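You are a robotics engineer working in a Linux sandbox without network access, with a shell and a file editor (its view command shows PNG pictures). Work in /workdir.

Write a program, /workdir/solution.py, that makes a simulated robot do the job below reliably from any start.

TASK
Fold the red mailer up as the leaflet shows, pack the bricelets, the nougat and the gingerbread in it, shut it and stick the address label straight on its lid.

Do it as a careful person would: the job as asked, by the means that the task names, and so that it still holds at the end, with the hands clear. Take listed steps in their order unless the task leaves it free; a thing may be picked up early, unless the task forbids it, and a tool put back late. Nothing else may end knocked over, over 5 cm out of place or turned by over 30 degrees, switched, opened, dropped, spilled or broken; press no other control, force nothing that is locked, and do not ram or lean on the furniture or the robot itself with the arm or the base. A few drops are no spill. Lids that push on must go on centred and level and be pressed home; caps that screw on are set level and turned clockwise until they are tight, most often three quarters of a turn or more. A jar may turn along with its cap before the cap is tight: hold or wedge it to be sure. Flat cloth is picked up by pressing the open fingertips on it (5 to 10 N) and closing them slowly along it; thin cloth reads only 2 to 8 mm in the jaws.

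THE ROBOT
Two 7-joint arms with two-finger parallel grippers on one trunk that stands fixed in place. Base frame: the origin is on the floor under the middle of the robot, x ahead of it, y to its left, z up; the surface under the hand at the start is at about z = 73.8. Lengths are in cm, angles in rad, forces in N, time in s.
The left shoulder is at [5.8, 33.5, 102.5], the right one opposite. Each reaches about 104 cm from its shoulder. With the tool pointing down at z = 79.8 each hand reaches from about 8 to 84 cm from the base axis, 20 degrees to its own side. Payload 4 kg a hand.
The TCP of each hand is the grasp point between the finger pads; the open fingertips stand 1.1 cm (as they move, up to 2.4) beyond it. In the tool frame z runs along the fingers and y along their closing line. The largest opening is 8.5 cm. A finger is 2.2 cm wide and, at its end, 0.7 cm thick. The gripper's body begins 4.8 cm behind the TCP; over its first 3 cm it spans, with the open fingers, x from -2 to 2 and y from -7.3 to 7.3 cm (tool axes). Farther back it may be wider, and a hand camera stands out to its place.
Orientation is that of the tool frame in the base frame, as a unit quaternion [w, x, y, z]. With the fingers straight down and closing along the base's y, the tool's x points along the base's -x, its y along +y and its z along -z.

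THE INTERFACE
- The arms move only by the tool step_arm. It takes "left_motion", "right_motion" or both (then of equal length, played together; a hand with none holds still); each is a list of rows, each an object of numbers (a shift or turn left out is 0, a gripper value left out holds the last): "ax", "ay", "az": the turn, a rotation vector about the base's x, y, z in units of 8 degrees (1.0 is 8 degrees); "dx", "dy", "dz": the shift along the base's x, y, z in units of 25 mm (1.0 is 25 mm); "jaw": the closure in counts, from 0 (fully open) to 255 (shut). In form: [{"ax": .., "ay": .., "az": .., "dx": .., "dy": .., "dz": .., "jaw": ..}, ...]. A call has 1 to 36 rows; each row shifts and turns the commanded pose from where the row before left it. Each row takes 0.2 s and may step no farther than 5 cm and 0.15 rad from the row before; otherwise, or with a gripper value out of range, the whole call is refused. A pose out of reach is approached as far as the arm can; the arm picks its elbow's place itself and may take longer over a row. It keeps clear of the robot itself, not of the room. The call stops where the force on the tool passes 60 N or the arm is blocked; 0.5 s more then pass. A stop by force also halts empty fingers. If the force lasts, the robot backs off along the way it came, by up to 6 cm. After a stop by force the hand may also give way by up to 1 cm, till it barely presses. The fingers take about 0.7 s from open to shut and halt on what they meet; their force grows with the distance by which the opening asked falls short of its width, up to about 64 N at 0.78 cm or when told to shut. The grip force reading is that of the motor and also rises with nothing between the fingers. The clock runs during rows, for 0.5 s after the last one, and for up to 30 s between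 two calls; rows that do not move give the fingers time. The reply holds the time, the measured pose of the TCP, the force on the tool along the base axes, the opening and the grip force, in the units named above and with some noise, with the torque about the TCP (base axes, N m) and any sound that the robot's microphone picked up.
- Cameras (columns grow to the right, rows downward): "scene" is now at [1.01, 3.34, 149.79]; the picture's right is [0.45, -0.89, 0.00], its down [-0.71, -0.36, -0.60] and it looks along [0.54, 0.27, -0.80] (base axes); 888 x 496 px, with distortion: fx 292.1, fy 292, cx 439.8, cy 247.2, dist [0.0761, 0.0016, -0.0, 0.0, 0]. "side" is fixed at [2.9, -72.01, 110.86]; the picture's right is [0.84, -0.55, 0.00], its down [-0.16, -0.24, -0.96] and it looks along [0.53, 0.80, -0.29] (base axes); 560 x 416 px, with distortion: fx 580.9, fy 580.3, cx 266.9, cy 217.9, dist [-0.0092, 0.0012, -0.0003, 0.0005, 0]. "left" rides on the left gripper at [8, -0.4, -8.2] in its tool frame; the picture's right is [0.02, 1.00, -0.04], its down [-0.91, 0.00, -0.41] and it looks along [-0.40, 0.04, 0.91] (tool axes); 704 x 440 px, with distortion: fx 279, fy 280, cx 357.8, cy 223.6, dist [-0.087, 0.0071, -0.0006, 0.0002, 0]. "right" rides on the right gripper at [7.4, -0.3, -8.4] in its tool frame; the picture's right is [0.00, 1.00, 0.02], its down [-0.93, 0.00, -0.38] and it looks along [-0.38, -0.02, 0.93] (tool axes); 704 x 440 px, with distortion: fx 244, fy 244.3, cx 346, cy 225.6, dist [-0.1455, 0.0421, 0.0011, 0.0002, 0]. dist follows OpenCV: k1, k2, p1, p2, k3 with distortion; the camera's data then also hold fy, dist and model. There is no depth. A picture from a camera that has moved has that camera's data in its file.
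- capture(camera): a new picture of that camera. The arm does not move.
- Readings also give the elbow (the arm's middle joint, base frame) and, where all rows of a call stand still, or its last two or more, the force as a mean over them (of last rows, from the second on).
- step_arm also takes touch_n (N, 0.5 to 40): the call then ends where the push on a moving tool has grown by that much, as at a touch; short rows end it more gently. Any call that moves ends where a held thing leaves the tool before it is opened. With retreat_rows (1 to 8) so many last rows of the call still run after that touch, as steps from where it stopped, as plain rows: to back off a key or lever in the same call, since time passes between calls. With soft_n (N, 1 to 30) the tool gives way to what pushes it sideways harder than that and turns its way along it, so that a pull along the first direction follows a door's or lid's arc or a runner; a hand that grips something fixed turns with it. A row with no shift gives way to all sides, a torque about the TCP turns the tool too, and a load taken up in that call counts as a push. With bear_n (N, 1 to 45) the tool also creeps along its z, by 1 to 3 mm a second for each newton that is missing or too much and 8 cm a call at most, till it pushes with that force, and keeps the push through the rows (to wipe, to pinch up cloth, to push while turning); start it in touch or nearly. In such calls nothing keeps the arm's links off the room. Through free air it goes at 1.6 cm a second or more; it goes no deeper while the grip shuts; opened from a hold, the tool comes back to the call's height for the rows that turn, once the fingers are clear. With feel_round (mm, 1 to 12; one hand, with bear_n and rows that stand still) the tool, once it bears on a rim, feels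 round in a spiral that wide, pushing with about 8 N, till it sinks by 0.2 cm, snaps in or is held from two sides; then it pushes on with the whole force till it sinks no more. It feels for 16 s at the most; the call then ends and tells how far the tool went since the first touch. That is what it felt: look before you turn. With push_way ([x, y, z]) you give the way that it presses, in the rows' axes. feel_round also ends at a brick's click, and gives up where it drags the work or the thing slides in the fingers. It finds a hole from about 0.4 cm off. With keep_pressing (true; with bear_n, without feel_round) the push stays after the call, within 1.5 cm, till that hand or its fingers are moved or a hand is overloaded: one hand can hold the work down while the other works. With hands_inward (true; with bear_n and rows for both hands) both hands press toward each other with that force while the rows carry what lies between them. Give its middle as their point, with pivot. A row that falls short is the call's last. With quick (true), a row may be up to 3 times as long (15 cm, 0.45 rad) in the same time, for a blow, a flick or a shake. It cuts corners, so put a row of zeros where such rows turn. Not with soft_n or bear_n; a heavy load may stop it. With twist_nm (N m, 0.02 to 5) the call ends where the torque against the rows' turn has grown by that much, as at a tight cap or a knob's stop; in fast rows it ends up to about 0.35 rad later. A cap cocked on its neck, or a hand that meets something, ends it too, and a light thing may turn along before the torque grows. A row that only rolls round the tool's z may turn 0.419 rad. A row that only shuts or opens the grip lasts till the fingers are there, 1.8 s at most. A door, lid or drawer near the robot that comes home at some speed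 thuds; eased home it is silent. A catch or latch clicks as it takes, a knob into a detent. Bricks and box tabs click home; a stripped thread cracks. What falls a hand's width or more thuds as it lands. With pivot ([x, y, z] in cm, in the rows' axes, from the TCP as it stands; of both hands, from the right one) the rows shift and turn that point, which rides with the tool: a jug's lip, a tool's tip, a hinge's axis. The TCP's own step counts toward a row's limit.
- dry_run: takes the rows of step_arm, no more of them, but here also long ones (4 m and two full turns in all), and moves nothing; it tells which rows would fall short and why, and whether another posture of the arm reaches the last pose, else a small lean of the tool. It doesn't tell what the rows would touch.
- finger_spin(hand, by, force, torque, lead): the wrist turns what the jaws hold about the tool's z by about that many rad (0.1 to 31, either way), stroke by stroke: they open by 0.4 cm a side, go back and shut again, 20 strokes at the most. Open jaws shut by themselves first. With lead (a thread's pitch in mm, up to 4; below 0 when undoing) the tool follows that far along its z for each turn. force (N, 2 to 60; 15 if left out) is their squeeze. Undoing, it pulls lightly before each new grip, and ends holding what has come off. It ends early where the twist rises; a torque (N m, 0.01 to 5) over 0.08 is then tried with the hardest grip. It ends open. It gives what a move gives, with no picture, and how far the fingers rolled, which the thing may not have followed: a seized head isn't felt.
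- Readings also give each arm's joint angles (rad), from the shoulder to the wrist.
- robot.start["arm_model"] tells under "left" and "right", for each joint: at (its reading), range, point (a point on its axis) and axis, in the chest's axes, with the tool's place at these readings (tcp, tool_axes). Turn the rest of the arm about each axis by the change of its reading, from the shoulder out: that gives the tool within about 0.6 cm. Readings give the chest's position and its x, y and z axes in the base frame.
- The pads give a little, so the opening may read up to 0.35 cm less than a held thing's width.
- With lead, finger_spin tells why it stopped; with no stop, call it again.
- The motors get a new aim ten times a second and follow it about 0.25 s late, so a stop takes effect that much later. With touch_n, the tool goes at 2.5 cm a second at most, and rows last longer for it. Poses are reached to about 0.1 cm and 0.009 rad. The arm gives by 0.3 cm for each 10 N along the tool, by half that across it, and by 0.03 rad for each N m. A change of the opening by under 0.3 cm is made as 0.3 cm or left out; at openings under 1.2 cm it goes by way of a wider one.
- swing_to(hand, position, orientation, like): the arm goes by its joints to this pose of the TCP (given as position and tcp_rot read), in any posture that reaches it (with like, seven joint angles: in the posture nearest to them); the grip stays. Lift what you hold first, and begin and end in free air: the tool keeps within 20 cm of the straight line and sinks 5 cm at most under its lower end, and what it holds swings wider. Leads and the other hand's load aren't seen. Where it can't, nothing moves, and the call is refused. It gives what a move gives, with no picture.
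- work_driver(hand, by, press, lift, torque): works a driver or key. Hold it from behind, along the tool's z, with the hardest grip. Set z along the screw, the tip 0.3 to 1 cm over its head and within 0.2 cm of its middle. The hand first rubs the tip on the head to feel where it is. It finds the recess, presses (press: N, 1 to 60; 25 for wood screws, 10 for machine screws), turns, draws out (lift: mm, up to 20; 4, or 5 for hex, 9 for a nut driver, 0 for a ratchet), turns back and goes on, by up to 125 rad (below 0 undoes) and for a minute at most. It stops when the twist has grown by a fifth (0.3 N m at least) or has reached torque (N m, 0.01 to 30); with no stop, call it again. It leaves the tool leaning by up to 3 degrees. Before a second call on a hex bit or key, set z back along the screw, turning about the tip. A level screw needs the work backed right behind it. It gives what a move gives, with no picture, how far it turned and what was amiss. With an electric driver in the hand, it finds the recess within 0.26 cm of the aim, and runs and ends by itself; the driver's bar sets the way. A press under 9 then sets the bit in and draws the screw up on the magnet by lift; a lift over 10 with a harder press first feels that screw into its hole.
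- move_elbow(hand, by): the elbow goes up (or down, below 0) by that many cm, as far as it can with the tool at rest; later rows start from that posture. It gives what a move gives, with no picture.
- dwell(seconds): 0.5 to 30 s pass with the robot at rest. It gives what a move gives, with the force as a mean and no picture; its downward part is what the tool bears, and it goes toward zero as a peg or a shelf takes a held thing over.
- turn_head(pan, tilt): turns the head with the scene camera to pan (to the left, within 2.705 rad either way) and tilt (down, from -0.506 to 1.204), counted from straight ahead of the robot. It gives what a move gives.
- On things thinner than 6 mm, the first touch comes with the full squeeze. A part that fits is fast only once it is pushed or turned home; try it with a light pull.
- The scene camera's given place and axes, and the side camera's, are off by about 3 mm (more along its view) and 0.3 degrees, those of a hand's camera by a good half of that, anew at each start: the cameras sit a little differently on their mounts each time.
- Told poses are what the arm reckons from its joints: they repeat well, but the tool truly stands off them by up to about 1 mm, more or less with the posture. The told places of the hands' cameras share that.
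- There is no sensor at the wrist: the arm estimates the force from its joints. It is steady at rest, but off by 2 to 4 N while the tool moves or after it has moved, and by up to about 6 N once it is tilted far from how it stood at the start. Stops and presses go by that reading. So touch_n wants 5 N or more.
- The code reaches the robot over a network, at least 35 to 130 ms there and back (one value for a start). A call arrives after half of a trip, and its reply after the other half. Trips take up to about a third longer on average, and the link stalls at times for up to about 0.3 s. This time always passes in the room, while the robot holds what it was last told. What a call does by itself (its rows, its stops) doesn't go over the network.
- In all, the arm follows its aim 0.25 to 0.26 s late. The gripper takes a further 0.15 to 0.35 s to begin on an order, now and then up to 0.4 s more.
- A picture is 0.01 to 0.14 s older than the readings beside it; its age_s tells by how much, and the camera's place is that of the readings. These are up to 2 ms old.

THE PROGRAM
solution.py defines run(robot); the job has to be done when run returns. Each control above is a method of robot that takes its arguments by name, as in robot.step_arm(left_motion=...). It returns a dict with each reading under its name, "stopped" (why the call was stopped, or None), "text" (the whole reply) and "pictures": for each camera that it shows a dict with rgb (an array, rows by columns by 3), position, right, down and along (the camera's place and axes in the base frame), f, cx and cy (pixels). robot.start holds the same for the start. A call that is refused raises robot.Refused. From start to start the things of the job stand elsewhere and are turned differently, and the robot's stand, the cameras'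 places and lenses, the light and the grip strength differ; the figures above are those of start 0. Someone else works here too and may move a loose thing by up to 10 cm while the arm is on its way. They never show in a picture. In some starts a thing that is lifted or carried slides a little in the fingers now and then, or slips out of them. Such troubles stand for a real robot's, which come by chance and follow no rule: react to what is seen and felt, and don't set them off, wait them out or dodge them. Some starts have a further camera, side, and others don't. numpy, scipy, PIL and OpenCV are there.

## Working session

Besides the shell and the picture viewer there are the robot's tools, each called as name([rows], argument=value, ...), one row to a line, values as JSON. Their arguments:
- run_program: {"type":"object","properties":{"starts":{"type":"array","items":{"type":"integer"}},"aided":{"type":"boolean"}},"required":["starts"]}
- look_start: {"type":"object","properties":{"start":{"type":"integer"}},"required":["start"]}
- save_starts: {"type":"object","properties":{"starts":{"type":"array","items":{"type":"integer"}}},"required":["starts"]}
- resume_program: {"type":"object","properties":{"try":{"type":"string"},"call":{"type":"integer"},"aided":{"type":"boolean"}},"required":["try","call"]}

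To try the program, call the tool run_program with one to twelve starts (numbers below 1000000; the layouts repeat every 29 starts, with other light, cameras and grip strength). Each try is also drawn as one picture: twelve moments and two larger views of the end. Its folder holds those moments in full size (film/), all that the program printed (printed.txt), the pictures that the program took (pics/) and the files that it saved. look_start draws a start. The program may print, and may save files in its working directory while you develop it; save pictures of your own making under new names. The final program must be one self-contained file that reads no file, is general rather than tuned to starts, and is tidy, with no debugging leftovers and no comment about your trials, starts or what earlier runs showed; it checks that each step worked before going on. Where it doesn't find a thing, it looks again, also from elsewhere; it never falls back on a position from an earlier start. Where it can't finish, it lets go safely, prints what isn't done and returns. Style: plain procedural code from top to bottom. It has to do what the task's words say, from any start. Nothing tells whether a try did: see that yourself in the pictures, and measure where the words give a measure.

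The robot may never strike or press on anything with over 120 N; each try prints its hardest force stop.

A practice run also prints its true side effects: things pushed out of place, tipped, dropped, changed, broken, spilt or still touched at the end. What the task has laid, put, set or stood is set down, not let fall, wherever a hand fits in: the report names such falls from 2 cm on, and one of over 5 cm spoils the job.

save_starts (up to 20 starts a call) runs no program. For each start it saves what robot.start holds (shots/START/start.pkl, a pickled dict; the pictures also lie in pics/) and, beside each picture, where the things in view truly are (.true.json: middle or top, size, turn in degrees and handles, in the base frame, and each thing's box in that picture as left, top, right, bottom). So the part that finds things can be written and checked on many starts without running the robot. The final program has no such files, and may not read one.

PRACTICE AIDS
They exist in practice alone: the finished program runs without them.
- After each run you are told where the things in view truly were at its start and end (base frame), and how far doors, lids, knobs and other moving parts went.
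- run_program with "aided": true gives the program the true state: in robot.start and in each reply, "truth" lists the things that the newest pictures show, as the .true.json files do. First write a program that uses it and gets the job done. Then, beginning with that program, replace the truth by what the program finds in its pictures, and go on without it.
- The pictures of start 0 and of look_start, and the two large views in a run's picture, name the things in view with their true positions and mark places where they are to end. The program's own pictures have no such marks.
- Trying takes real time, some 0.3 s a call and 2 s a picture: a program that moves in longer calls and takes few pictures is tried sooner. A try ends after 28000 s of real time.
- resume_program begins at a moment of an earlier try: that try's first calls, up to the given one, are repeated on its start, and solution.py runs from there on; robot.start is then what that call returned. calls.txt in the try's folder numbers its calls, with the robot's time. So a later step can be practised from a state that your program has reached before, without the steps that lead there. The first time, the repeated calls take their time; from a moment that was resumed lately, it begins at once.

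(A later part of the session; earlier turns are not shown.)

```bash
cd /workdir && ls src dev && mv src/x_exp.py dev/x_exp_065.py; cat src/a_base.py
```

```text
dev:
B
L
col.py
col2.py
ed.py
ev.py
fake.py
fake2.py
fz
grips
h.py
lat.py
lg
lib0.py
lib1.py
lib2.py
lock.py
mk
mont.py
pre_label.py
pre_lid.py
rect.py
run.py
sides
sim.py
st1.py
st2.py
st3.py
summ.py
tr.py
worlds.pkl
x_exp.py
x_exp060.py
x_exp063.py
x_label.py

src:
a_base.py
b_vision.py
c_find.py
d_prep.py
e_cartons.py
f_fold.py
g_lid.py
h_label.py
x_exp.py
y_run.py
z_dev.py
"""Folds the red mailer, packs three cartons into it, shuts it and labels it.

Lengths are in cm and angles in degrees. Most motions are written in the frame of the thing in
work: u to its right, v away from the robot, z up. A side is -1 for left and 1 for right, and names
the hand on that side as well. A waypoint is (TCP position, tool axes, jaw opening) in the base frame.
"""
import re
from contextlib import suppress
from types import SimpleNamespace

import cv2
import numpy as np
from scipy.ndimage import gaussian_filter1d, map_coordinates
from scipy.spatial.transform import Rotation

X, Y, UP = np.eye(3)
LEFT, RIGHT = SIDES = (-1, 1)
HAND = {LEFT: "left", RIGHT: "right"}
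OPEN = 8.5
CARD = 0.19
HAND_DOWN = [-0.6, 0.55, -1.25, 1.45, 0.5, 1.5, 2.5]
HAND_LEVEL = [-1.2, 1.3, -0.2, 1.7, -0.9, 1.5, -1.8]

state = SimpleNamespace()


class Trouble(Exception):
    """A step did not work."""


# ---------------------------------------------------------------- geometry

def vec(*values):
    return np.array(values, float)


def unit(v):
    return np.asarray(v, float) / np.linalg.norm(v, axis=-1, keepdims=True)


def sin(angle):
    return np.sin(np.radians(angle))


def cos(angle):
    return np.cos(np.radians(angle))


def bearing(v):
    return np.degrees(np.arctan2(v[1], v[0]))


def wrap(angle, period=360):
    return (angle + period / 2) % period - period / 2


def span(first, last, step):
    return np.linspace(first, last, int(np.ceil(abs(last - first) / step)) + 1)


def turn(axis, angle):
    return cv2.Rodrigues(unit(axis) * np.radians(angle))[0]


def frame(z, x):
    z = unit(z)
    x = unit(vec(*x) - z * (z @ x))
    return np.stack([x, np.cross(z, x), z], 1)


def down(camera, lean_u=0.0, lean_v=0.0):
    """Tool axes pointing down, the camera at that angle from +v toward +u, the wrist leaning by these slopes."""
    return frame((-lean_u, -lean_v, -1), (sin(camera), cos(camera), 0))


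def finger_length(opening):
    """How far the fingertips stand beyond the TCP."""
    return np.sqrt(5.75 ** 2 - (opening / 2 - 0.57) ** 2) - 3.3


def work_at(place):
    """Makes a thing's place the frame of the motions that follow."""
    state.origin = vec(place["x"], place["y"], place["z"])
    state.axes = turn(UP, place["yaw"])


def at(point, tool, opening=0.0, finger=0):
    """The waypoint that puts the fingertips at a point; with finger +-1, the inner edge of that fingertip."""
    tcp = vec(*point) - tool[:, 2] * finger_length(opening) - finger * tool[:, 1] * opening / 2
    return state.origin + state.axes @ tcp, state.axes @ tool, opening


# ---------------------------------------------------------------- motion

def read(reply):
    state.readings.update(reply)
    state.clicks += reply["text"].count("click")
    return reply


def pose(side):
    w, x, y, z = state.readings[HAND[side] + "_tcp_rot"]
    return vec(*state.readings[HAND[side] + "_position"]), Rotation.from_quat([x, y, z, w]).as_matrix()


def gap(side):
    return state.readings[HAND[side] + "_finger_gap"]


def grip_force(side):
    return state.readings[HAND[side] + "_grip_force"]


def force(side):
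    return vec(*state.readings[HAND[side] + "_contact_force"])


def shoulder(side):
    return vec(*state.readings["chest position"]) + vec(5.8, -side * 33.5, 0)


def to_wrist(side, waypoint):
    return waypoint[0] - 31 * waypoint[1][:, 2] - shoulder(side)


def leeway(side, waypoint):
    """How far the wrist stays within the arm's reach."""
    return 23.25 - abs(np.linalg.norm(to_wrist(side, waypoint)) - 48.75)


def within_reach(side, waypoint):
    """The waypoint with the tool leaning about its fingertips as little as the arm needs to get there."""
    for _ in range(40):
        if leeway(side, waypoint) > 0:
            break
        (tcp, tool, opening), wrist = waypoint, to_wrist(side, waypoint)
        leaning = turn(np.cross(tool[:, 2], wrist), 0.5 if np.linalg.norm(wrist) > 50 else -0.5) @ tool
        waypoint = tcp + (tool - leaning)[:, 2] * finger_length(opening), leaning, opening
    return waypoint


def fingertips(side):
    tcp, tool = pose(side)
    return state.axes.T @ (tcp + tool[:, 2] * finger_length(gap(side)) - state.origin)


def here(side, shift=(0, 0, 0), opening=None):
    tcp, tool, asked = state.aim[side]
    return tcp + state.axes @ vec(*shift), tool, asked if opening is None else opening


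def wait(seconds):
    read(state.robot.dwell(seconds=seconds))


def turn_between(a, b):
    return Rotation.from_matrix(b[1] @ a[1].T).as_rotvec()


def blend(side, a, b, part):
    """A waypoint between two others; the wrist rolls the way round that its joint range allows."""
    leans, rolls = [], []
    for _, tool, _ in (a, b):
        across = np.cross(-UP, tool[:, 2])
        size = np.linalg.norm(across)
        leans.append(across / max(size, 1e-9) * np.arctan2(size, -tool[2, 2]))
        roll = bearing(cv2.Rodrigues(-leans[-1])[0] @ tool[:, 0])
        rolls.append(wrap(roll - 45 * side) + 45 * side)
    roll = rolls[0] + (rolls[1] - rolls[0]) * part
    lean = cv2.Rodrigues(leans[0] + (leans[1] - leans[0]) * part)[0]
    return a[0] + (b[0] - a[0]) * part, lean @ frame(-UP, (cos(roll), sin(roll), 0)), a[2] + (b[2] - a[2]) * part


def row(a, b):
    values = [*(b[0] - a[0]) / 2.5, *np.degrees(turn_between(a, b)) / 8, np.clip(255 * (1 - b[2] / OPEN), 0, 255)]
    return dict(zip(("dx", "dy", "dz", "ax", "ay", "az", "jaw"), map(float, values)))


def subdivide(paths, step, turn_step):
    """Each hand's way in rows, and the row in which each waypoint is reached."""
    ways, ends = {side: [state.aim[side]] for side in paths}, []
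    for goals in zip(*[[within_reach(side, goal) for goal in path] for side, path in paths.items()]):
        count = 1
        for side, goal in zip(paths, goals):
            last = ways[side][-1]
            rates = [turn_between(blend(side, last, goal, f), blend(side, last, goal, f + 0.1)) for f in (0, 0.45, 0.9)]
            count = max(count, np.linalg.norm(goal[0] - last[0]) / step,
                        10 * np.linalg.norm(rates, axis=1).max() / turn_step)
        for side, goal in zip(paths, goals):
            last = ways[side][-1]
            ways[side] += [blend(side, last, goal, f) for f in span(0, 1, 1 / count)[1:]]
        ends.append(len(ways[side]) - 1)
    return ways, ends


def move(paths, step=4.0, turn_step=0.13, **options):
    """Leads one or both hands through their waypoints. Tells whether a touch ended it."""
    ways, ends = subdivide(paths, step, turn_step)
    done = 0
    while done < max(ends, default=0):
        count = min(36, ends[-1] - done)
        rows = {}
        for side, way in ways.items():
            points = [state.aim[side]] + way[done + 1:done + 1 + count]
            rows[HAND[side] + "_motion"] = [row(a, b) for a, b in zip(points, points[1:])]
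        reply = read(state.robot.step_arm(**rows, **options))
        stop, short = reply["stopped"] or "", reply["text"].partition("out of reach")[2]
        last_row = re.search(r"row (\d+)", stop + short)
        done += np.clip(int(last_row[1]), 1, count) if last_row else count
        for side, way in ways.items():
            tcp, tool, opening = way[done]
            if stop or short:
                tcp, tool = pose(side)
            elif np.linalg.norm(force(side)) < 4:
                tcp = (tcp + pose(side)[0]) / 2
            state.aim[side] = tcp, tool, opening
        if stop and "left the tool" not in stop:
            if "touch_n" in options:
                return True
            raise Trouble("the arm was " + stop)
        if short:
            missed = np.searchsorted(ends, done)
            if any(np.linalg.norm(way[ends[missed]][0] - pose(side)[0]) > 3 for side, way in ways.items()):
                raise Trouble("a pose is out of reach")
            return move({side: path[missed + 1:] for side, path in paths.items()}, step, turn_step, **options)
    return False


def go(side, *way, **options):
    return move({side: way}, **options)


def press(side, newtons):
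    """Lowers a hand that is about to touch until it bears with that force."""
    for _ in range(10):
        missing = newtons - force(side)[2]
        if missing < 3:
            return
        go(side, here(side, (0, 0, -missing / 30)), step=0.5)
    raise Trouble("the hand finds nothing to press on")


def swing(side, waypoint, posture):
    """Goes to a waypoint by the joints, in about that posture; if need be by way of another one."""
    x, y, z, w = map(float, Rotation.from_matrix(waypoint[1]).as_quat())
    goal = {"hand": HAND[side], "position": waypoint[0].tolist(), "orientation": [w, x, y, z]}
    for options in ({"like": posture}, {}, {"like": posture}):
        with suppress(state.robot.Refused):
            read(state.robot.swing_to(**goal, **options))
            if options:
                break
    state.aim[side] = (*pose(side), state.aim[side][2])
    if np.linalg.norm(pose(side)[0] - waypoint[0]) > 1:
        raise Trouble(f"the {HAND[side]} arm finds no way")


def shift_elbow(side, upward):
    read(state.robot.move_elbow(hand=HAND[side], by=upward))


def home(side):
    """Where a hand hides nothing on the table from the head's camera."""
    return vec(50, -side * 30, state.table + 32), frame(-UP, -X), OPEN


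def swing_home(side):
    swing(side, home(side), HAND_DOWN)
```

```bash
cd /workdir && cat src/d_prep.py src/f_fold.py
```

```text
def locate(creases=None, hands=(), others=({},)):
    """Measures the mailer's place and these creases' angles anew; others are states that it may be in as well."""
    spread = {"x": 1.5, "y": 1.5, "yaw": 4, **(creases or {})}
    guesses = [{**box, "x": box["x"] + dx, "y": box["y"] + dy}
               for box in ({**state.box, **other} for other in others) for dx in (0, -6, 6) for dy in (0, -6, 6)]
    for cameras, least in ((hands, 0.6), (SIDES, 0.4)):
        views = look("scene", *cameras)
        place = match_outline(views, red, mailer, match_area(views, red, mailer, guesses, spread, 36), spread)
        if place["fit"] > least:
            moved = apart(place, state.box) + abs(place["yaw"] - state.box["yaw"]) / 6
            state.box = place
            work_at(place)
            return moved
    raise Trouble("the mailer is not seen as it should be")


# ---------------------------------------------------------------- getting ready

def go_home():
    move({side: [home(side)] for side in SIDES})


def look_round(find, what):
    """Looks for a thing with the head's camera, then with the head turned, then with the hands' cameras."""
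    for pan, camera in ((0, "scene"), (0.35, "scene"), (-0.35, "scene"), (0, LEFT), (0, RIGHT)):
        if pan:
            read(state.robot.turn_head(pan=pan, tilt=1.0))
        view = look(camera)[0]
        if pan:
            read(state.robot.turn_head(pan=0, tilt=1.0))
        place = find(view)
        if place["fit"] > 0.6:
            return place
    raise Trouble(f"the {what} is not in sight")


def calibrate():
    """Feels the table's height and finds, on the flat blank, how the cameras sit on their mounts."""
    for _ in range(3):
        state.box = look_round(find_blank, "mailer")
        x, y, z = placed(state.box, (0, 5, 0))
        work_at({"x": min(x, 58), "y": y, "z": z, "yaw": -90})
        views = []
        for u, v, height, camera in ((14, -3, 27, 180), (12, 0, 17, 90), (13, 6, 24, 0)):
            move({side: [at((side * u, v, height), down(side * camera), OPEN)] for side in SIDES})
            views += look(*SIDES)
        side = LEFT if y > 0 else RIGHT
        work_at(state.box)
        move({side: [at((side * 2, 0, 12), down(0), OPEN)], -side: [home(-side)]})
        go(side, at((side * 2, 0, 3), down(0), OPEN))
        touched = go(side, at((side * 2, 0, -2.5), down(0), OPEN), step=0.2, touch_n=8)
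        height = state.origin[2] + fingertips(side)[2] - CARD
        go(side, here(side, (0, 0, 12)), home(side))
        if touched and locate() < 0.3:
            spread = {(name, k): size * error for name, size in (("scene", 1), ("left", 0.6), ("right", 0.6))
                      for k, error in enumerate((0.3, 0.3, 0.8, 0.3, 0.3, 0.3))}
            guess = {**state.box, "z": height, **dict.fromkeys(spread, 0)}
            place = match_outline(views + look("scene"), red, mailer, guess, {"x": 3, "y": 3, "yaw": 10, **spread},
                                  (2.5, 1.5, 1.0, 0.6, 0.4))
            if place["fit"] > 0.7:
                state.mounts = {key: place.pop(key) for key in spread}
                state.box, state.table = place, height
                return
    raise Trouble("the flat mailer could not be measured")


def survey():
    read(state.robot.turn_head(pan=0, tilt=1.0))
    state.aim = {side: (*pose(side), OPEN) for side in SIDES}
    for side in sorted(SIDES, key=lambda s: abs(pose(s)[0][1])):
        swing_home(side)
    calibrate()
    state.edge = look_round(lambda view: find_edge(view, state.box), "table's edge")
    state.label = look_round(spot_label, "label")
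    state.cartons = {name: look_round(lambda view: spot_carton(name, view), name) for name in CARTONS}


def choose_places():
    """Where to start the fold over the table's edge and where to go on: clear of the feeder, midway between the arms."""
    edge = state.edge
    feeder = local(edge, placed(state.label, [(u, v, 0) for u in (-6, 6) for v in (-2, 10.6)]))[:, 0].max()
    cartons = min(local(edge, rectangle(carton)[0])[:, 0].min() for carton in state.cartons.values())
    middle, depth, _ = local(edge, (53, 0, 0))
    u = max(feeder + 29.5, np.clip(cartons - 26.5, middle - 6, middle))
    state.overhang = dict(zip("xyz", placed(edge, (u, 8.5, 0))), yaw=edge["yaw"])
    state.pulled = shifted(state.overhang, (0, np.clip(37 - state.overhang["x"], -8, 0), 0))
    state.bench = dict(zip("xyz", placed(edge, (u, np.clip(depth, 10, 26), 0))), yaw=-90)


def next_push(box):
    """Where the next push takes the blank toward the table's edge, and the point and outward direction that each hand pushes at."""
    u, v, _ = local(state.overhang, placed(box, (0, 0, 0)))
    yaw = wrap(box["yaw"] - state.overhang["yaw"])
    spots = {side: (vec(side * 15.9, 5.85, 0), Y) for side in SIDES}
    if v > 1 and abs(yaw) < 3 * v:
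        u, v, yaw = u + v * sin(yaw / 2), 0, 0
    elif v > 1 and yaw > 0:
        u, v = u + v * sin(yaw) / cos(yaw), 0
    elif abs(yaw) > 4:
        spots = {side: (vec(side * 14.45, -7.6 if side * yaw > 0 else 9.6, 0), side * X) for side in SIDES}
        pivot = np.clip(np.clip(u / sin(yaw), *(v - vec(6.5, -1)) / (1 - cos(yaw))), -4, 16)
        u, v, yaw = u - pivot * sin(yaw), v - pivot * (1 - cos(yaw)), 0
    else:
        return None, None
    return dict(zip("xyz", placed(state.overhang, (u, v, 0))), yaw=state.overhang["yaw"] + yaw), spots


def way_to(goal, start):
    """Places on the arc from one place to another."""
    yaw, shift = wrap(goal["yaw"] - start["yaw"]) + 1e-6, local(start, placed(goal, (0, 0, 0)))
    return [dict(zip("xyz", placed(start, turn(UP, (f - 1) * yaw / 2) @ shift * sin(f * yaw / 2) / sin(yaw / 2))),
                 yaw=start["yaw"] + f * yaw) for f in span(0, 1, 0.1)]


def distance_to(polygons):
    """A function that tells how near a rectangle comes to these polygons, seen from above."""
    free = np.ones((400, 400), np.uint8)
    for polygon in polygons:
        cv2.fillConvexPoly(free, np.round(2 * polygon[:, :2] + (100, 200)).astype(np.int32), 0)
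    distances = cv2.distanceTransform(free, cv2.DIST_L2, 5) / 2

    def distance(place):
        corners = rectangle(place)[0][:, :2]
        cells = np.round(2 * np.linspace(corners, np.roll(corners, 1, 0), 12) + (100, 200)).astype(int).clip(0, 399)
        return distances[cells[..., 1], cells[..., 0]].min()
    return distance


def make_room():
    """Sets aside the cartons that lie on the blank or in its way."""
    choose_places()
    way = [state.box]
    while goal := next_push(way[-1])[0]:
        way += way_to(goal, way[-1])
    way += way_to(state.overhang, way[-1])
    swept = [panel for place in way for panel in mailer(place)]
    flaps = {"length": 49, "width": 12}
    swept += [rectangle({**place, "length": 36, "width": 20})[0] for place in way]
    swept += rectangle({**state.overhang, **flaps, "width": 34})
    swept += [rectangle({**place, **flaps})[0] for place in way_to(state.bench, state.overhang)]
    from_mailer = distance_to(swept)
    for name in CARTONS:
        for _ in range(4):
            carton = state.cartons[name]
            if from_mailer(carton) > 1:
                break
            from_others = distance_to_others(name)
            spots = [{**carton, "x": carton["x"] + dx, "y": carton["y"] + dy, "yaw": yaw, "cost": np.hypot(dx, dy) + cost}
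                     for dx in range(-12, 30, 2) for dy in range(-24, 1, 2) for yaw, cost in ((carton["yaw"], 0), (0, 5))]
            spots = (spot for spot in sorted(spots, key=lambda s: s["cost"])
                     if from_mailer(spot) > 3 and from_others(spot) > 3.5 and on_table(rectangle(spot)[0] - 4 * X).all())
            spot = next(spots, None)
            if spot is None:
                break
            set_aside(name, spot)


# ---------------------------------------------------------------- front and back walls

OPEN_BOX = {"back": 4, "lid": 5, "tuck": 3}


def pinching(side):
    return 0.08 < gap(side) < 0.5


def slide_blank():
    """Pushes the flat blank by its edges, with the fingertips' narrow sides, until it lies square over the table's edge."""
    def pushing(places, height, away):
        paths = {side: [] for side in SIDES}
        for place in places:
            work_at(place)
            for side, (point, outward) in spots.items():
                paths[side].append(at(point + (1.1 + away) * outward + height * UP, down(-90 * outward[0], -0.07 * outward[0])))
        return paths

    for _ in range(8):
        goal, spots = next_push(state.box)
        if goal is None:
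            return
        way = way_to(goal, state.box)
        move(pushing(way[:1], 9, 0.8))
        move(pushing(way[:1], 1, 0.8))
        if locate() < 0.6:
            move(pushing(way[:1], -0.25, 0.8), step=0.5)
            move(pushing(way, -0.25, -0.15), step=0.4)
            move(pushing(way[-1:], 0.3, 0.6), step=0.5)
        move({side: [here(side, (0, 0, 9))] for side in SIDES})
        locate(others=[{}] + way[2::2])
    raise Trouble("the blank does not follow the hands")


def press_floor(side):
    """Slides the blank over the table's edge and sets a hand's open fingertips firmly on its floor."""
    locate()
    for _ in range(3):
        slide_blank()
        go(side, *[at((side * 3.8, 2.5, z), down(0), OPEN) for z in (8, 0.6)])
        if locate() < 0.7:
            return press(side, 18)
        go(side, here(side, (0, 0, 8)))
    raise Trouble("the blank does not stay in place")


def wall_grip(side):
    return down(-side * 90, side * 0.45)


def hook_tool(side):
    return down(180, side * 0.1, -0.35)


def swung(side, angle, radius=11.8):
    """The hand on the front wall, with the floor swung up by that angle about its back crease."""
    wall = np.interp(angle, [90, 150], [90, 115])
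    point = (side * 5, 5.85 - radius * cos(angle) - 4.2 * cos(wall), 0.1 + radius * sin(angle) + 4.2 * sin(wall))
    return at(point, turn(X, 90 - wall) @ wall_grip(side))


def choose_holder():
    """The hand that takes the front wall: the one that reaches better both under it and over the lid."""
    def margin(side):
        work_at(state.pulled)
        far = leeway(side, swung(side, 150))
        work_at(state.overhang)
        near = leeway(side, at((side * 6, -15.2, -2), hook_tool(side)))
        return near if far > -1 else min(near, far)
    state.holder = max(SIDES, key=margin)


def pinch_front(side, opening, lead):
    """Takes the front wall from above and stands it upright; it may lean outward by the lead."""
    tool = wall_grip(side)
    go(side, at((side * 7.5, -5.85 - lead, 9.5), tool, opening), at((side * 5, -5.85 - lead, 4.3), tool, opening))
    for first in (opening, 2, 2):
        go(side, *[at((side * 5, -5.85 - lead * g / opening, 4.3), tool, g) for g in span(first, 0, 1)])
        wait(0.5)
        if pinching(side) and np.linalg.norm(force(side)) < 9:
            state.box["front"] = 90
            return True
    leave_front(side)
    return False


def leave_front(side):
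    go(side, here(side, opening=4))
    go(side, here(side, (side * 3, 0, 8)))


def hook_front(side, angle):
    """Gets a fingertip under the front wall at that angle, creases the wall past upright and takes hold of it."""
    tool, u = hook_tool(side), side * 6
    below = [at((u, -13.6, -2.9), tool), at((u, -13, -3.1), tool)] if angle == 0 else []
    arc = [(a, np.interp(a, [0, 30], [6.1, 5.6])) for a in span(angle, 128, 6)]
    go(side, at((u + side * 12, -8, 14), down(180)), at((u, -14.5, 9), down(180)), at((u, -15.2, 2), tool), *below)
    go(side, *[at((u, -6.89 - r * cos(a) - 0.1 * sin(a), r * sin(a) - 0.36), tool) for a, r in arc], step=1)
    go(side, at((u, -11, 4.5), tool), at((u, -12, 9.5), tool))
    return pinch_front(side, OPEN, 2.15)


def raise_front():
    choose_holder()
    press_floor(-state.holder)
    for _ in range(3):
        if hook_front(state.holder, 0):
            return
        locate({"front": 20}, SIDES, ({"front": 0}, {"front": 60}))
    raise Trouble("the front wall did not come up")


def crease_back():
    """Swings the floor over the pinned lid, far enough for the back wall to stay up, and slides the box to its place."""
    side = state.holder
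    go(-side, here(-side, (0, 0, 3)))
    state.box.update(state.pulled)
    work_at(state.box)
    go(side, swung(side, 0, 11.7), step=1)
    pin = down(side * 90, -side * 0.55, -0.15)
    go(-side, at((-side * 6, 29, 4), pin), at((-side * 6, 29, 1), pin))
    press(-side, 22)
    go(side, *[swung(side, a) for a in span(0, 150, 6)])
    go(side, *[swung(side, a) for a in span(150, 90, 8)])
    go(-side, here(-side, (0, 0, 3)), at((-side * 18, 24, 14), pin), at((-side * 30, 16, 22), down(180)))
    go(side, *[swung(side, a, np.interp(a, [0, 20], [11.7, 12])) for a in span(90, 0, 6)])
    creases = {"back": 12, "lid": 5, "tuck": 3}
    locate(creases, others=({"back": 56}, {"back": 20}))
    if not pinching(side) or state.box["back"] < 40:
        raise Trouble("the back wall did not stay up")
    work_at(state.bench)
    go(side, swung(side, 0, 11.7), step=1)
    state.box.update(state.bench)
    locate(creases)


def set_back():
    """Presses the back wall nearly flat onto the floor, so that it springs back no farther than upright."""
    side = state.holder

    def pushing(angle):
        radius = np.interp(angle, [60, 90, 120], [13, 12, 6.3])
        lean = np.interp(angle, [125, 145], [0.8, 0.2])
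        point = (side * np.interp(angle, [90, 145], [9.5, 4.5]), 6.95 + radius * cos(angle), 0.2 + radius * sin(angle))
        return at(point, down(180, side * lean, 0.2))

    pin, tool = down(180, -side * 0.25), down(180, side * 0.8)
    go(-side, at((-side * 22, 1, 8), pin), at((-side * 20.5, 1, 0.6), pin))
    press(-side, 18)
    leave_front(side)
    go(side, at((side * 21, -3, 13), tool), at((side * 21, 17, 9), tool), pushing(state.box["back"] - 17))
    go(side, *[pushing(a) for a in span(state.box["back"] - 17, 161, 6)], step=1.5)
    for _ in range(8):
        wait(2.5)
        if fingertips(side)[2] < 2.6:
            break
    go(side, *[pushing(a) for a in span(161, 70, 5)], step=1.5)
    go(side, at((side * 21, 11, 12), tool), at((side * 21, -3, 13), tool))
    go(-side, at((-side * 20.5, 1, 3), pin), *[at((-side * 18.5, 1.2, z), down(180), OPEN) for z in (3, 0.6)])
    press(-side, 22)
    for _ in range(3):
        locate({**OPEN_BOX, "front": 8, "back": 8}, [side], ({"front": 42, "back": 90}, {"front": 42, "back": 60}))
        if hook_front(side, 20):
            return go(-side, here(-side, (0, 0, 8)))
    raise Trouble("the front wall could not be taken again")


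# ---------------------------------------------------------------- the double side walls

def fold_ears(side):
    """Sweeps both ears of a side well past square, so that they spring back to about square."""
    def behind(end, angle, tool, height, radius=4.0):
        along, normal = vec(side * cos(angle), -end * sin(angle), 0), vec(side * sin(angle), end * cos(angle), 0)
        finger = 0.1 + 1.1 * abs(normal @ tool[:, 0]) + 0.9 * abs(normal @ tool[:, 1])
        return vec(side * 9.07, end * 5.85, height) + radius * along + finger * normal

    def under_wing(angle):
        return down(180, side * np.interp(angle, [60, 125], [1.2, 0.8]), np.interp(angle, [60, 125], [0, -0.45]))

    tool = under_wing(0)
    start = behind(1, 0, tool, 2.3) + vec(side * 0.5, 2.7, 0)
    go(side, at(start - 8 * tool[:, 2] + 12 * UP, tool), at(start - 5 * tool[:, 2], tool), at(start, tool))
    go(side, *[at(behind(1, a, under_wing(a), 2, np.interp(a, [0, 60], [4.5, 4])), under_wing(a))
               for a in span(0, 162, 12)], step=1)
    wait(2)
    tool = under_wing(150)
    go(side, *[at(behind(1, a, tool, 2), tool) for a in span(162, 75, 12)], at((side * 13, 0, 3), tool), step=1.5)
    tool = down(180, side * 0.35)
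    start = behind(-1, -10, tool, 3)
    go(side, at((side * 14, -1, 10), tool), at(start + 7 * UP, tool), at(start, tool))
    go(side, *[at(behind(-1, a, tool, 3), tool) for a in span(0, 162, 12)], step=1)
    wait(2)
    go(side, *[at(behind(-1, a, tool, 3), tool) for a in span(162, 70, 12)], at((side * 14, -3, 10), tool), step=1.5)
    state.box.update({("front ear", side): 88, ("back ear", side): 85})


def stand_back_wall(side):
    """Nudges the back wall upright, or its ear would hold the side wall's top up."""
    tool, pushing = down(180, side * 0.8), down(180, side * 0.8, 0.25)
    aside = at((side * 24, 2, 13), tool)
    go(side, aside)
    for v in (6.4, 5.4, None):
        locate({**OPEN_BOX, "back": 10}, [side])
        if state.box["back"] > 86 or v is None:
            return
        go(side, at((side * 21, 15.5, 12), tool), at((side * 9.5, 15.5, 12), tool))
        go(side, at((side * 9.5, v, 12), pushing), step=1)
        go(side, at((side * 9.5, 10, 12), pushing), step=0.3)
        go(side, at((side * 21, 12, 13), tool), aside)


def raise_flap(side, first):
    """Tips the box to get a fingertip under the side flap's end, and lifts the flap upright."""
    roll, pivot, lean = (12, 15.5, 20) if first else (14, 9.4, 0)
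    tool, pivot, foot = down(180, side * 0.42), vec(-side * pivot, 0, 0), vec(0, -5.85, 0.1)
    rest = state.aim[-side]

    def held(tip, wall):
        tipping, leaning = turn(Y, -side * tip), turn(X, wall)
        tcp = pivot + tipping @ (foot + leaning @ (local(state.box, rest[0]) - foot) - pivot)
        return placed(state.box, tcp), state.axes @ tipping @ leaning @ state.axes.T @ rest[1], 0

    def hook(angle, tip=0, shift=(0, 0, 0)):
        end = pivot + turn(Y, -side * tip) @ (vec(side * (9.3 + 14.55 * cos(angle)), -1.5, 14.55 * sin(angle)) - pivot)
        return at(end + 2.6 * tool[:, 2] + 1.35 * side * np.sign(tool[0, 1]) * tool[:, 1] + shift, tool)

    move({-side: [held(roll, 0)], side: [hook(-3, roll, (side * 1.5, 0, 8))]})
    go(side, hook(-3, roll, (side * 1.5, 0, 0)))
    go(side, hook(-3, roll), step=1)
    parts = span(0, 1, 0.15)
    move({-side: [held(roll * (1 - f), lean * min(1, 3 * f)) for f in parts],
          side: [hook(38 * f, roll * (1 - f)) for f in parts]}, step=1)
    go(side, *[hook(a) for a in span(38, 88, 4)])
    go(-side, rest)
    locate({("outer", side): 8}, [-side], ({("outer", side): 88}, {("outer", side): 45}, {("outer", side): 0}))
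    return state.box["outer", side] > 70


def astride(side, height, opening):
    """The jaws over a side wall, with the outer finger against it."""
    return at((side * 9.5, -1.5, height), down(180), opening, side * np.sign(down(180)[0, 1]))


def roll_in(side):
    """One finger backs the outer wall while the other rolls the inner wall over the ears."""
    tool = down(180, side * 0.42)

    def over(angle, opening):
        radius = np.interp(angle, [0, 90], [4.3, 4.6])
        finger = 0.1 + max(0, 0.7 * cos(angle + 23), 1.35 * cos(angle + 23) - 0.5 * sin(angle + 23))
        u = 9.3 - 0.5 * sin(angle / 2) - radius * sin(angle) + finger * cos(angle)
        z = 7.3 + 0.5 * cos(angle / 2) + radius * cos(angle) + finger * sin(angle)
        return at((side * u, -1.5, z), tool, opening, -side * np.sign(tool[0, 1]))

    go(side, *[over(0, g) for g in span(0, 6.8, 0.5)])
    go(side, *[over(a, 6.8) for a in span(0, 90, 6)])
    go(side, astride(side, 5.2, 4.9), astride(side, 4.5, 4), step=0.15, turn_step=0.04)


def clamp_side(side):
    """Squeezes the double wall until its tabs have scraped over the floor to their slots, and lets go with a downward drag."""
    go(side, *[astride(side, 4.3, g) for g in span(3.5, 2.1, 0.35)])
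    for _ in range(8):
        go(side, astride(side, 2.6, 2), astride(side, 2.6, 1.8))
        go(side, (*astride(side, 2.6, 0.7)[:2], 0))
        for _ in range(3):
            wait(1.5)
            if gap(side) < 0.82:
                go(side, here(side, (0, 0, -0.6)), step=0.3)
                go(side, here(side, opening=0.5))
                return go(side, at((side * 9.1, -1.5, 2.1), down(180), 3))
        go(side, at((side * 9.1, -1.5, 2.6), down(180), 2.5))


def lock_side(side):
    """Presses the double wall's top down until both tabs click home."""
    tool, clicks = down(180), state.clicks
    for _ in range(3):
        clamp_side(side)
        go(side, at((side * 9.1, -1.5, 8.6), tool, 3))
        go(side, at((side * 9, -1.5, 8.2), tool))
        for height in span(7.1, 5.9, 0.3):
            if state.clicks < clicks + 2 and force(side)[2] < 36:
                go(side, at((side * 9, -1.5, height), tool), step=0.3)
        go(side, at((side * 9, -1.5, 9), tool), at((side * 9, -1.5, 10), tool, 5))
        if state.clicks >= clicks + 2:
            return go(side, at((side * 12, -5, 13), tool, 4), at((side * 22, -5, 14), tool, 4))
        go(side, at((side * 9, -1.5, 4.5), tool, 5))
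    raise Trouble("a side wall's tabs did not click home")


def build_side(side, first):
    """Builds one double wall while the other hand holds the front wall."""
    for _ in range(3):
        fold_ears(side)
        stand_back_wall(side)
        if raise_flap(side, first):
            break
        go(side, here(side, (side * 3, -2, 8)))
    else:
        raise Trouble("the side flap did not come up")
    roll_in(side)
    lock_side(side)
    state.box.update({(name, side): 90 for name in ("outer", "top", "inner", "front ear", "back ear")})
    locate(OPEN_BOX, [side])


def first_side():
    build_side(-state.holder, True)


def second_side():
    side = state.holder
    leave_front(side)
    go(side, at((side * 24, -6, 16), down(180)))
    for opening, lead in ((4, 0.35), (6, 1.0), (OPEN, 2.15)):
        state.box["front"] = 86
        locate({**OPEN_BOX, "front": 4}, [-side])
        if pinch_front(-side, opening, lead):
            break
    else:
        raise Trouble("the front wall could not be taken")
    locate(OPEN_BOX, [side])
    build_side(side, False)
    leave_front(-side)
    move({s: [at((s * 24, -6, 16), down(180)), home(s)] for s in SIDES})
    for s in SIDES:
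        swing_home(s)
    state.box["front"] = 89
    locate(OPEN_BOX)
```

```bash
cd /workdir && cat src/h_label.py src/y_run.py src/z_dev.py; cat dev/mk; cat dev/lg; cat dev/sides
```

```text
# ---------------------------------------------------------------- the label

LABEL_SPOT = vec(2, -BAND / 2, 7.35)
LABEL_GRIP = vec(-2.8, -3.05, 0)
HOVER = 9.5


def level_tool(heading, pitch=0.0):
    """Tool axes with the jaws one above the other, pointing that far from +v toward +u."""
    return frame((sin(heading) * cos(pitch), cos(heading) * cos(pitch), -sin(pitch)), (cos(heading), -sin(heading), 0))


def comfort(heading):
    """How well the left arm reaches the label's corner from that heading, both at the feeder and on the lid."""
    margins = [7]
    for place in (state.label, label_spot()):
        work_at(place)
        margins.append(leeway(LEFT, at(LABEL_GRIP, level_tool(heading))))
    return min(margins) - abs(heading - 70) / 20


def peel_label():
    """Pinches the label's overhanging corner, no harder than needed, and peels it off the feeder."""
    swing_home(LEFT)
    state.label = look_round(spot_label, "label")
    work_at({**state.label, "yaw": -90})
    go(LEFT, at((0, 3, 9), down(180), OPEN))
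    seen = measure_label(look(LEFT), state.label)
    if seen["fit"] > 0.6:
        state.label = seen
    go(LEFT, at((-8, -6, 12), down(180), 2))
    state.heading = max(span(50, 90, 2), key=comfort)
    work_at(state.label)
    tool = level_tool(state.heading)
    swing(LEFT, at(LABEL_GRIP - 6 * tool[:, 2] + 8 * UP, tool, 2), HAND_LEVEL)
    go(LEFT, at(LABEL_GRIP - 5 * tool[:, 2], tool, 2))
    go(LEFT, at(LABEL_GRIP, tool, 2), step=1)
    for state.pinch in (0.27, 0.2, 0.13, 0):
        go(LEFT, at(LABEL_GRIP, tool, 1.3))
        go(LEFT, at(LABEL_GRIP, tool, state.pinch))
        if grip_force(LEFT) > 10:
            break
    shifts = (0, 0.1, 1), (0.3, 0.5, 2.5), (0.8, 1, 4), (1.5, 2, 6), (1.5, 2, 9)
    go(LEFT, *[at(LABEL_GRIP + shift, tool, state.pinch) for shift in shifts], step=0.6)


def laying(ahead, height, pitch):
    """The left hand with the label over its place."""
    point = LABEL_GRIP + ahead * level_tool(state.heading)[:, 2] + height * UP
    return at(point, level_tool(state.heading, pitch), state.pinch)


def label_spot(height=0.0):
    return shifted(state.box, LABEL_SPOT + height * UP, length=state.label["length"], width=state.label["width"])


def carry_label():
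    """Carries the label to the lid in stages, with the elbow high enough to keep the wrist bent."""
    for part in (0.3, 0.5, 1):
        go(LEFT, blend(LEFT, state.aim[LEFT], laying(0, HOVER, -4), part))
        if state.readings["left_joint angles"][5] < 1.25:
            shift_elbow(LEFT, 15)


def take_label():
    """Brings the label over the lid and squares it there by sight."""
    go_home()
    swing_home(RIGHT)
    locate()
    for _ in range(3):
        peel_label()
        aim, goal = label_spot(), label_spot(HOVER - 0.8)
        work_at(aim)
        carry_label()
        go(RIGHT, at((-1, 2, HOVER + 8), down(90), OPEN))
        for _ in range(3):
            go(LEFT, laying(0, HOVER, -4), step=1)
            wait(1)
            seen = measure_label(look("scene", RIGHT), goal)
            if seen["fit"] < 0.35:
                break
            aim.update({key: aim[key] + goal[key] - seen[key] for key in ("x", "y", "yaw")})
            work_at(aim)
            if abs(goal["yaw"] - seen["yaw"]) < 3 and apart(goal, seen) < 1:
                return
        move({LEFT: [laying(-8, HOVER, 0)], RIGHT: [home(RIGHT)]})
    raise Trouble("the label could not be brought over the lid")


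def lay_label():
    """Lays the label down from its far end, pins it with the other hand, and presses it on all over."""
    tool = down(90)
    move({LEFT: [laying(2, 6.5, 11)], RIGHT: [at((8, 3, 13), tool, OPEN)]})
    go(LEFT, laying(2, 5, 11), laying(1, 3.3, 20), laying(0.3, 1.7, 29), step=0.4)
    go(RIGHT, at((6, 3, 7), tool, 3.5), at((1.5, 1.3, 2.7), tool, 3.5))
    go(RIGHT, at((1.5, 1.3, -0.4), tool, 3.5), step=0.4)
    wait(1)
    go(LEFT, here(LEFT, (0, 0, 0.6), 1.5))
    go(LEFT, here(LEFT, -4 * level_tool(state.heading)[:, 2]), step=0.2)
    go(LEFT, here(LEFT, (-9, 1, 5)))
    for opening in (4.4, 7.2, 1.5):
        for u in (0, -2, -4, 2, 4):
            above, on = [at((u, BAND / 2, z), tool, opening) for z in (1.6, -0.4)]
            go(RIGHT, here(RIGHT, (0, 0, 2)), above, on, on, step=1)
    go(RIGHT, here(RIGHT, (0, 0, 3)), at((-2, 4, 15), tool, OPEN))
    locate()
    seen = measure_label(look("scene", RIGHT), label_spot())
    go(RIGHT, home(RIGHT))
    if seen["fit"] < 0.5 or abs(seen["yaw"] - state.box["yaw"]) > 8:
        raise Trouble("the label does not lie straight on the lid")


# ---------------------------------------------------------------- the job

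def let_go():
    """Opens both hands and lifts them clear."""
    for side in SIDES:
        try:
            state.aim[side] = (*pose(side), gap(side))
            go(side, here(side, opening=min(gap(side) + 2, OPEN)))
            go(side, here(side, (0, 0, max(3, state.table + 25 - pose(side)[0][2]))), step=2)
        except (Trouble, state.robot.Refused) as trouble:
            print(f"The {HAND[side]} hand could not be lifted clear: {trouble}")


def run(robot):
    state.robot, state.readings, state.mounts, state.aim, state.widths = robot, dict(robot.start), {}, {}, {}
    state.table, state.origin, state.axes, state.clicks, state.borne = 73.8, np.zeros(3), np.eye(3), 0, 0
    steps = [
        ("find the things", survey),
        ("make room", make_room),
        ("raise the front wall", raise_front),
        ("raise the back wall", crease_back),
        ("set the back wall upright", set_back),
        ("build the first side", first_side),
        ("build the second side", second_side),
        ("pack the bricelets", pack, "bricelets"),
        ("pack the nougat", pack, "nougat"),
        ("pack the gingerbread", pack, "gingerbread"),
        ("fold the wings", fold_wings),
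        ("fold the tuck", fold_tuck),
        ("shut the lid", shut_lid),
        ("take the label", take_label),
        ("stick the label on", lay_label),
    ]
    for number, (_, step, *arguments) in enumerate(steps):
        try:
            step(*arguments)
        except (Trouble, robot.Refused) as trouble:
            let_go()
            print(f"Stopped: {trouble}. Not done: " + ", ".join(entry[0] for entry in steps[number:]) + ".")
            return
    let_go()
    print("The mailer is folded, packed, shut and labelled.")


# ================================================================ development wrapper (not part of the final file)
import sys as _sys, pickle as _pk, base64 as _b64, traceback as _tb, zlib as _z
_D = dict(n=0, T={}, step=0, sph={})
np.set_printoptions(precision=2, suppress=True, linewidth=200)
def _log(*a):
    with open('log.txt', 'a') as f: print(*a, file=f)
def _short(n): return ''.join(w[0] for w in n.split()) if ' ' in n else n
def _v(a, k=1): return '(' + ' '.join(f'{x:.{k}f}' for x in a) + ')'
class _Proxy:
    def __init__(s, r): s.r = r; s.start = r.start; s.Refused = r.Refused
    def __getattr__(s, name):
        def call(**kw):
            f = _sys._getframe(1)
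            while f.f_code.co_name in ('move', 'go', 'wait', 'swing', 'look', 'shift_elbow', '<listcomp>', '<lambda>'): f = f.f_back
            _D['n'] += 1
            try: r = getattr(s.r, name)(**kw)
            except Exception as e: _log('!REFUSED', name, f.f_code.co_name, f.f_lineno, e); raise
            for t in r.get('truth', []) or []: _D['T'][t['name'].replace('red mailer ', '')] = dict(t, n=_D['n'])
            if name == 'capture':
                _D['sph'][_D['n']] = robot_spheres(); _pk.dump(_D['sph'], open('spheres.pkl', 'wb')); return r
            state.readings.update(r); _D['moved'] = _D['n']
            hs = [k for k in SIDES if HAND[k] + '_motion' in kw or kw.get('hand') == HAND[k]] or SIDES
            _log(f"#{_D['n']} {f.f_code.co_name}:{f.f_lineno}", *[f"{HAND[k][0].upper()}{_v(fingertips(k))} g{gap(k):.2f}/{r[HAND[k]+'_grip_force']:.1f} F{_v(state.axes.T @ r[HAND[k]+'_contact_force'], 0)}" for k in hs], _truth(_D['n']))
            with open('joints.txt', 'a') as o: print(_D['n'], f.f_code.co_name, *r['left_joint angles'], *r['right_joint angles'], file=o)
            if r['stopped']: _log('!STOP', r['stopped'][:100])
            for l in r['text'].split('\n'):
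                if l != 'taken' and not l.startswith(('t:', 'left_', 'right_', 'chest', 'head pan', 'stopped in row')) and 'joints allow' not in l:
                    _log('!TEXT', l[:250], *([r['left_joint angles'], r['right_joint angles']] if 'reach' in l else []))
            return r
        return call
def _truth(since):
    m = _D['T'].get('red mailer')
    if not m or m['n'] < since: return ''
    return f"| {_v(state.axes.T @ (vec(*m['centre']) - state.origin))} {wrap(m['yaw'] - bearing(state.axes[:, 0])):.0f} t{m['tilt']} " + ' '.join(f"{_short(n)}={t['now']:.0f}" for n, t in sorted(_D['T'].items()) if 'now' in t and abs(t['now']) > 1.5 and t['n'] >= since)
def _show(p, keys=None): return ' '.join(f"{k if isinstance(k, str) else k[0] + str(k[1])}={p[k]:.{2 if k in ('x','y','z','fit','width') else 1}f}" for k in (keys or p) if k in p and (keys or p[k]))
def _wrap(name, after):
    f = globals()[name]
    def g(*a, **k):
        r = f(*a, **k); after(r, *a, **k); return r
    globals()[name] = g
def _thing(n, p, off=0):
    t = _D['T'].get(n)
    return f"| err {_v(placed(p, (0, off, 0)) - t['centre'])} {wrap(p['yaw'] - t['yaw'], 180):.1f} {t['size']} t{t['tilt']}" if t and t['n'] > _D.get('moved', 0) else ''
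_wrap('locate', lambda r, creases=None, *a, **k: _log('=box', _show(state.box, ['x', 'y', 'yaw', *(creases or {}), 'fit']), _truth(_D.get('moved', 0))))
_wrap('measure_carton', lambda r, n, *a: _log('=' + n, _show(r), _thing(n, r)))
_wrap('measure_label', lambda r, *a, **k: _log('=label', _show(r), _thing('address label', r, BAND / 2)))
_wrap('find_edge', lambda r, *a: _log('=edge', _show(r)))
_wrap('calibrate', lambda r: _log('=cal', _show(state.box, ['x', 'y', 'z', 'yaw', 'fit']), (_D['T'].get('red mailer') or {}).get('centre')))
_wrap('choose_places', lambda r: _log('=places', _show(state.overhang), _show(state.bench)))
_wrap('match_outline', lambda r, v, c, sh, *a: r['fit'] <= 0.6 and sh is mailer and _log('!lowfit', _show(r)))
def _step(name):
    f = globals()[name]
    def g(*a):
        if _sys._getframe(1).f_code.co_name != 'run': return f(*a)
        i = _D['step']; _D['step'] += 1
        if i < _FROM or i > _TO: return
        if i == _FROM and _STATE:
            d = _pk.loads(_z.decompress(_b64.b64decode(_STATE))); _D['n'] = d.pop('n'); d['readings'].update(state.readings); vars(state).update(d)
        d = {k: v for k, v in vars(state).items() if k != 'robot'}; d['readings'] = {k: v for k, v in d['readings'].items() if k not in ('pictures', 'truth')}
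        _pk.dump(dict(d, n=_D['n']), open(f'state{i}.pkl', 'wb'))
        _log(f"STEP {i} {name} {a} call {_D['n']} t {state.readings['t']}", state.readings['left_joint angles'], state.readings['right_joint angles'])
        try: f(*a)
        except Exception: _log('!FAIL', _tb.format_exc()[-700:]); raise
    globals()[name] = g
for _n in _STEPS: _step(_n)
_run = run
def run(robot):
    _run(_Proxy(robot))
#!/usr/bin/env python3
"""dev/mk [final | TO | TRY FROM [TO]] : builds solution.py"""
import sys,glob,re,base64,zlib,pickle
a=sys.argv[1:]; s=''.join(open(f).read() for f in sorted(glob.glob('/workdir/src/[a-y]_*.py')) if not(a==['final'] and '/x_' in f))
if a!=['final']:
    st,fr,to=None,0,99
    if len(a)==1: to=int(a[0])
    elif a:
        fr=int(a[1]); to=int(a[2]) if len(a)>2 else 99; d=glob.glob(f'/workdir/runs/{a[0]}')[0]; b=open(f'{d}/state{fr}.pkl','rb').read(); st=base64.b64encode(zlib.compress(b)); print('resume',d.split('/')[-1],'call',pickle.loads(b)['n'])
    names=list(dict.fromkeys(re.findall(r'^        \("[^"]+", (\w+)',open('/workdir/src/y_run.py').read(),re.M)))
    s+=f'\n_STATE={st!r}\n_FROM,_TO,_STEPS={fr},{to},{names}\n'+open('/workdir/src/z_dev.py').read()
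open('/workdir/solution.py','w').write(s); compile(s,'solution.py','exec')
#!/bin/bash
# dev/lg RUN START STEP [pattern] : log of that step (ALL=1: from that step on)
f=$(ls -d /workdir/runs/*$1_start$2)/log.txt
if [ -n "$ALL" ]; then e='$'; else e="/^STEP $(($3+1)) /"; fi
sed -n "/^STEP $3 /,${e}p" $f | grep -v '^  \|^$\|Traceback\|let_go' | grep -E "${4:-.}" | sed -E 's/\[[-0-9., ]{40,}\]//g; s/ t0 / /; s/-0([ )])/0\1/g' | cut -c1-${W:-165}
#!/usr/bin/env python3
import sys,re,glob
for a in sys.argv[1:]:
  for f in sorted(glob.glob(f'/workdir/runs/{a}_*/log.txt')):
    t=open(f).read()
    for k in (5,6):
        m=re.search(rf'^STEP {k} .*?(?=^STEP {k+1} |\Z)',t,re.S|re.M)
        if not m: continue
        L=m[0].split('\n'); ri=[l for l in L if ' roll_in:' in l]
        if not ri: continue
        h=re.search(r' ([LR])\(',ri[0])[1].lower()
        def g(l,*ks): return '/'.join((re.search(rf' {x}=(-?\d+)',l) or [0,'-'])[1] for x in ks)
        backs=[re.search(r'back=(\d+)',l)[1] for l in L[:L.index(ri[0])] if l.startswith('=box') and 'back=' in l]
        cl=[l for l in L if ' clamp_side:' in l]; 
        print(f.split('start')[1][:-8],k,h,'seen',','.join(backs[-3:]),'|',*[g(l,'bw',h+'be',h+'fe',h+'wt',h+'iw') for l in ri[1:3]],'| n',len(cl),g(cl[-1],'bw',h+'wt',h+'iw') if cl else '','press',sum(' lock_side:' in l for l in L)-4)
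```

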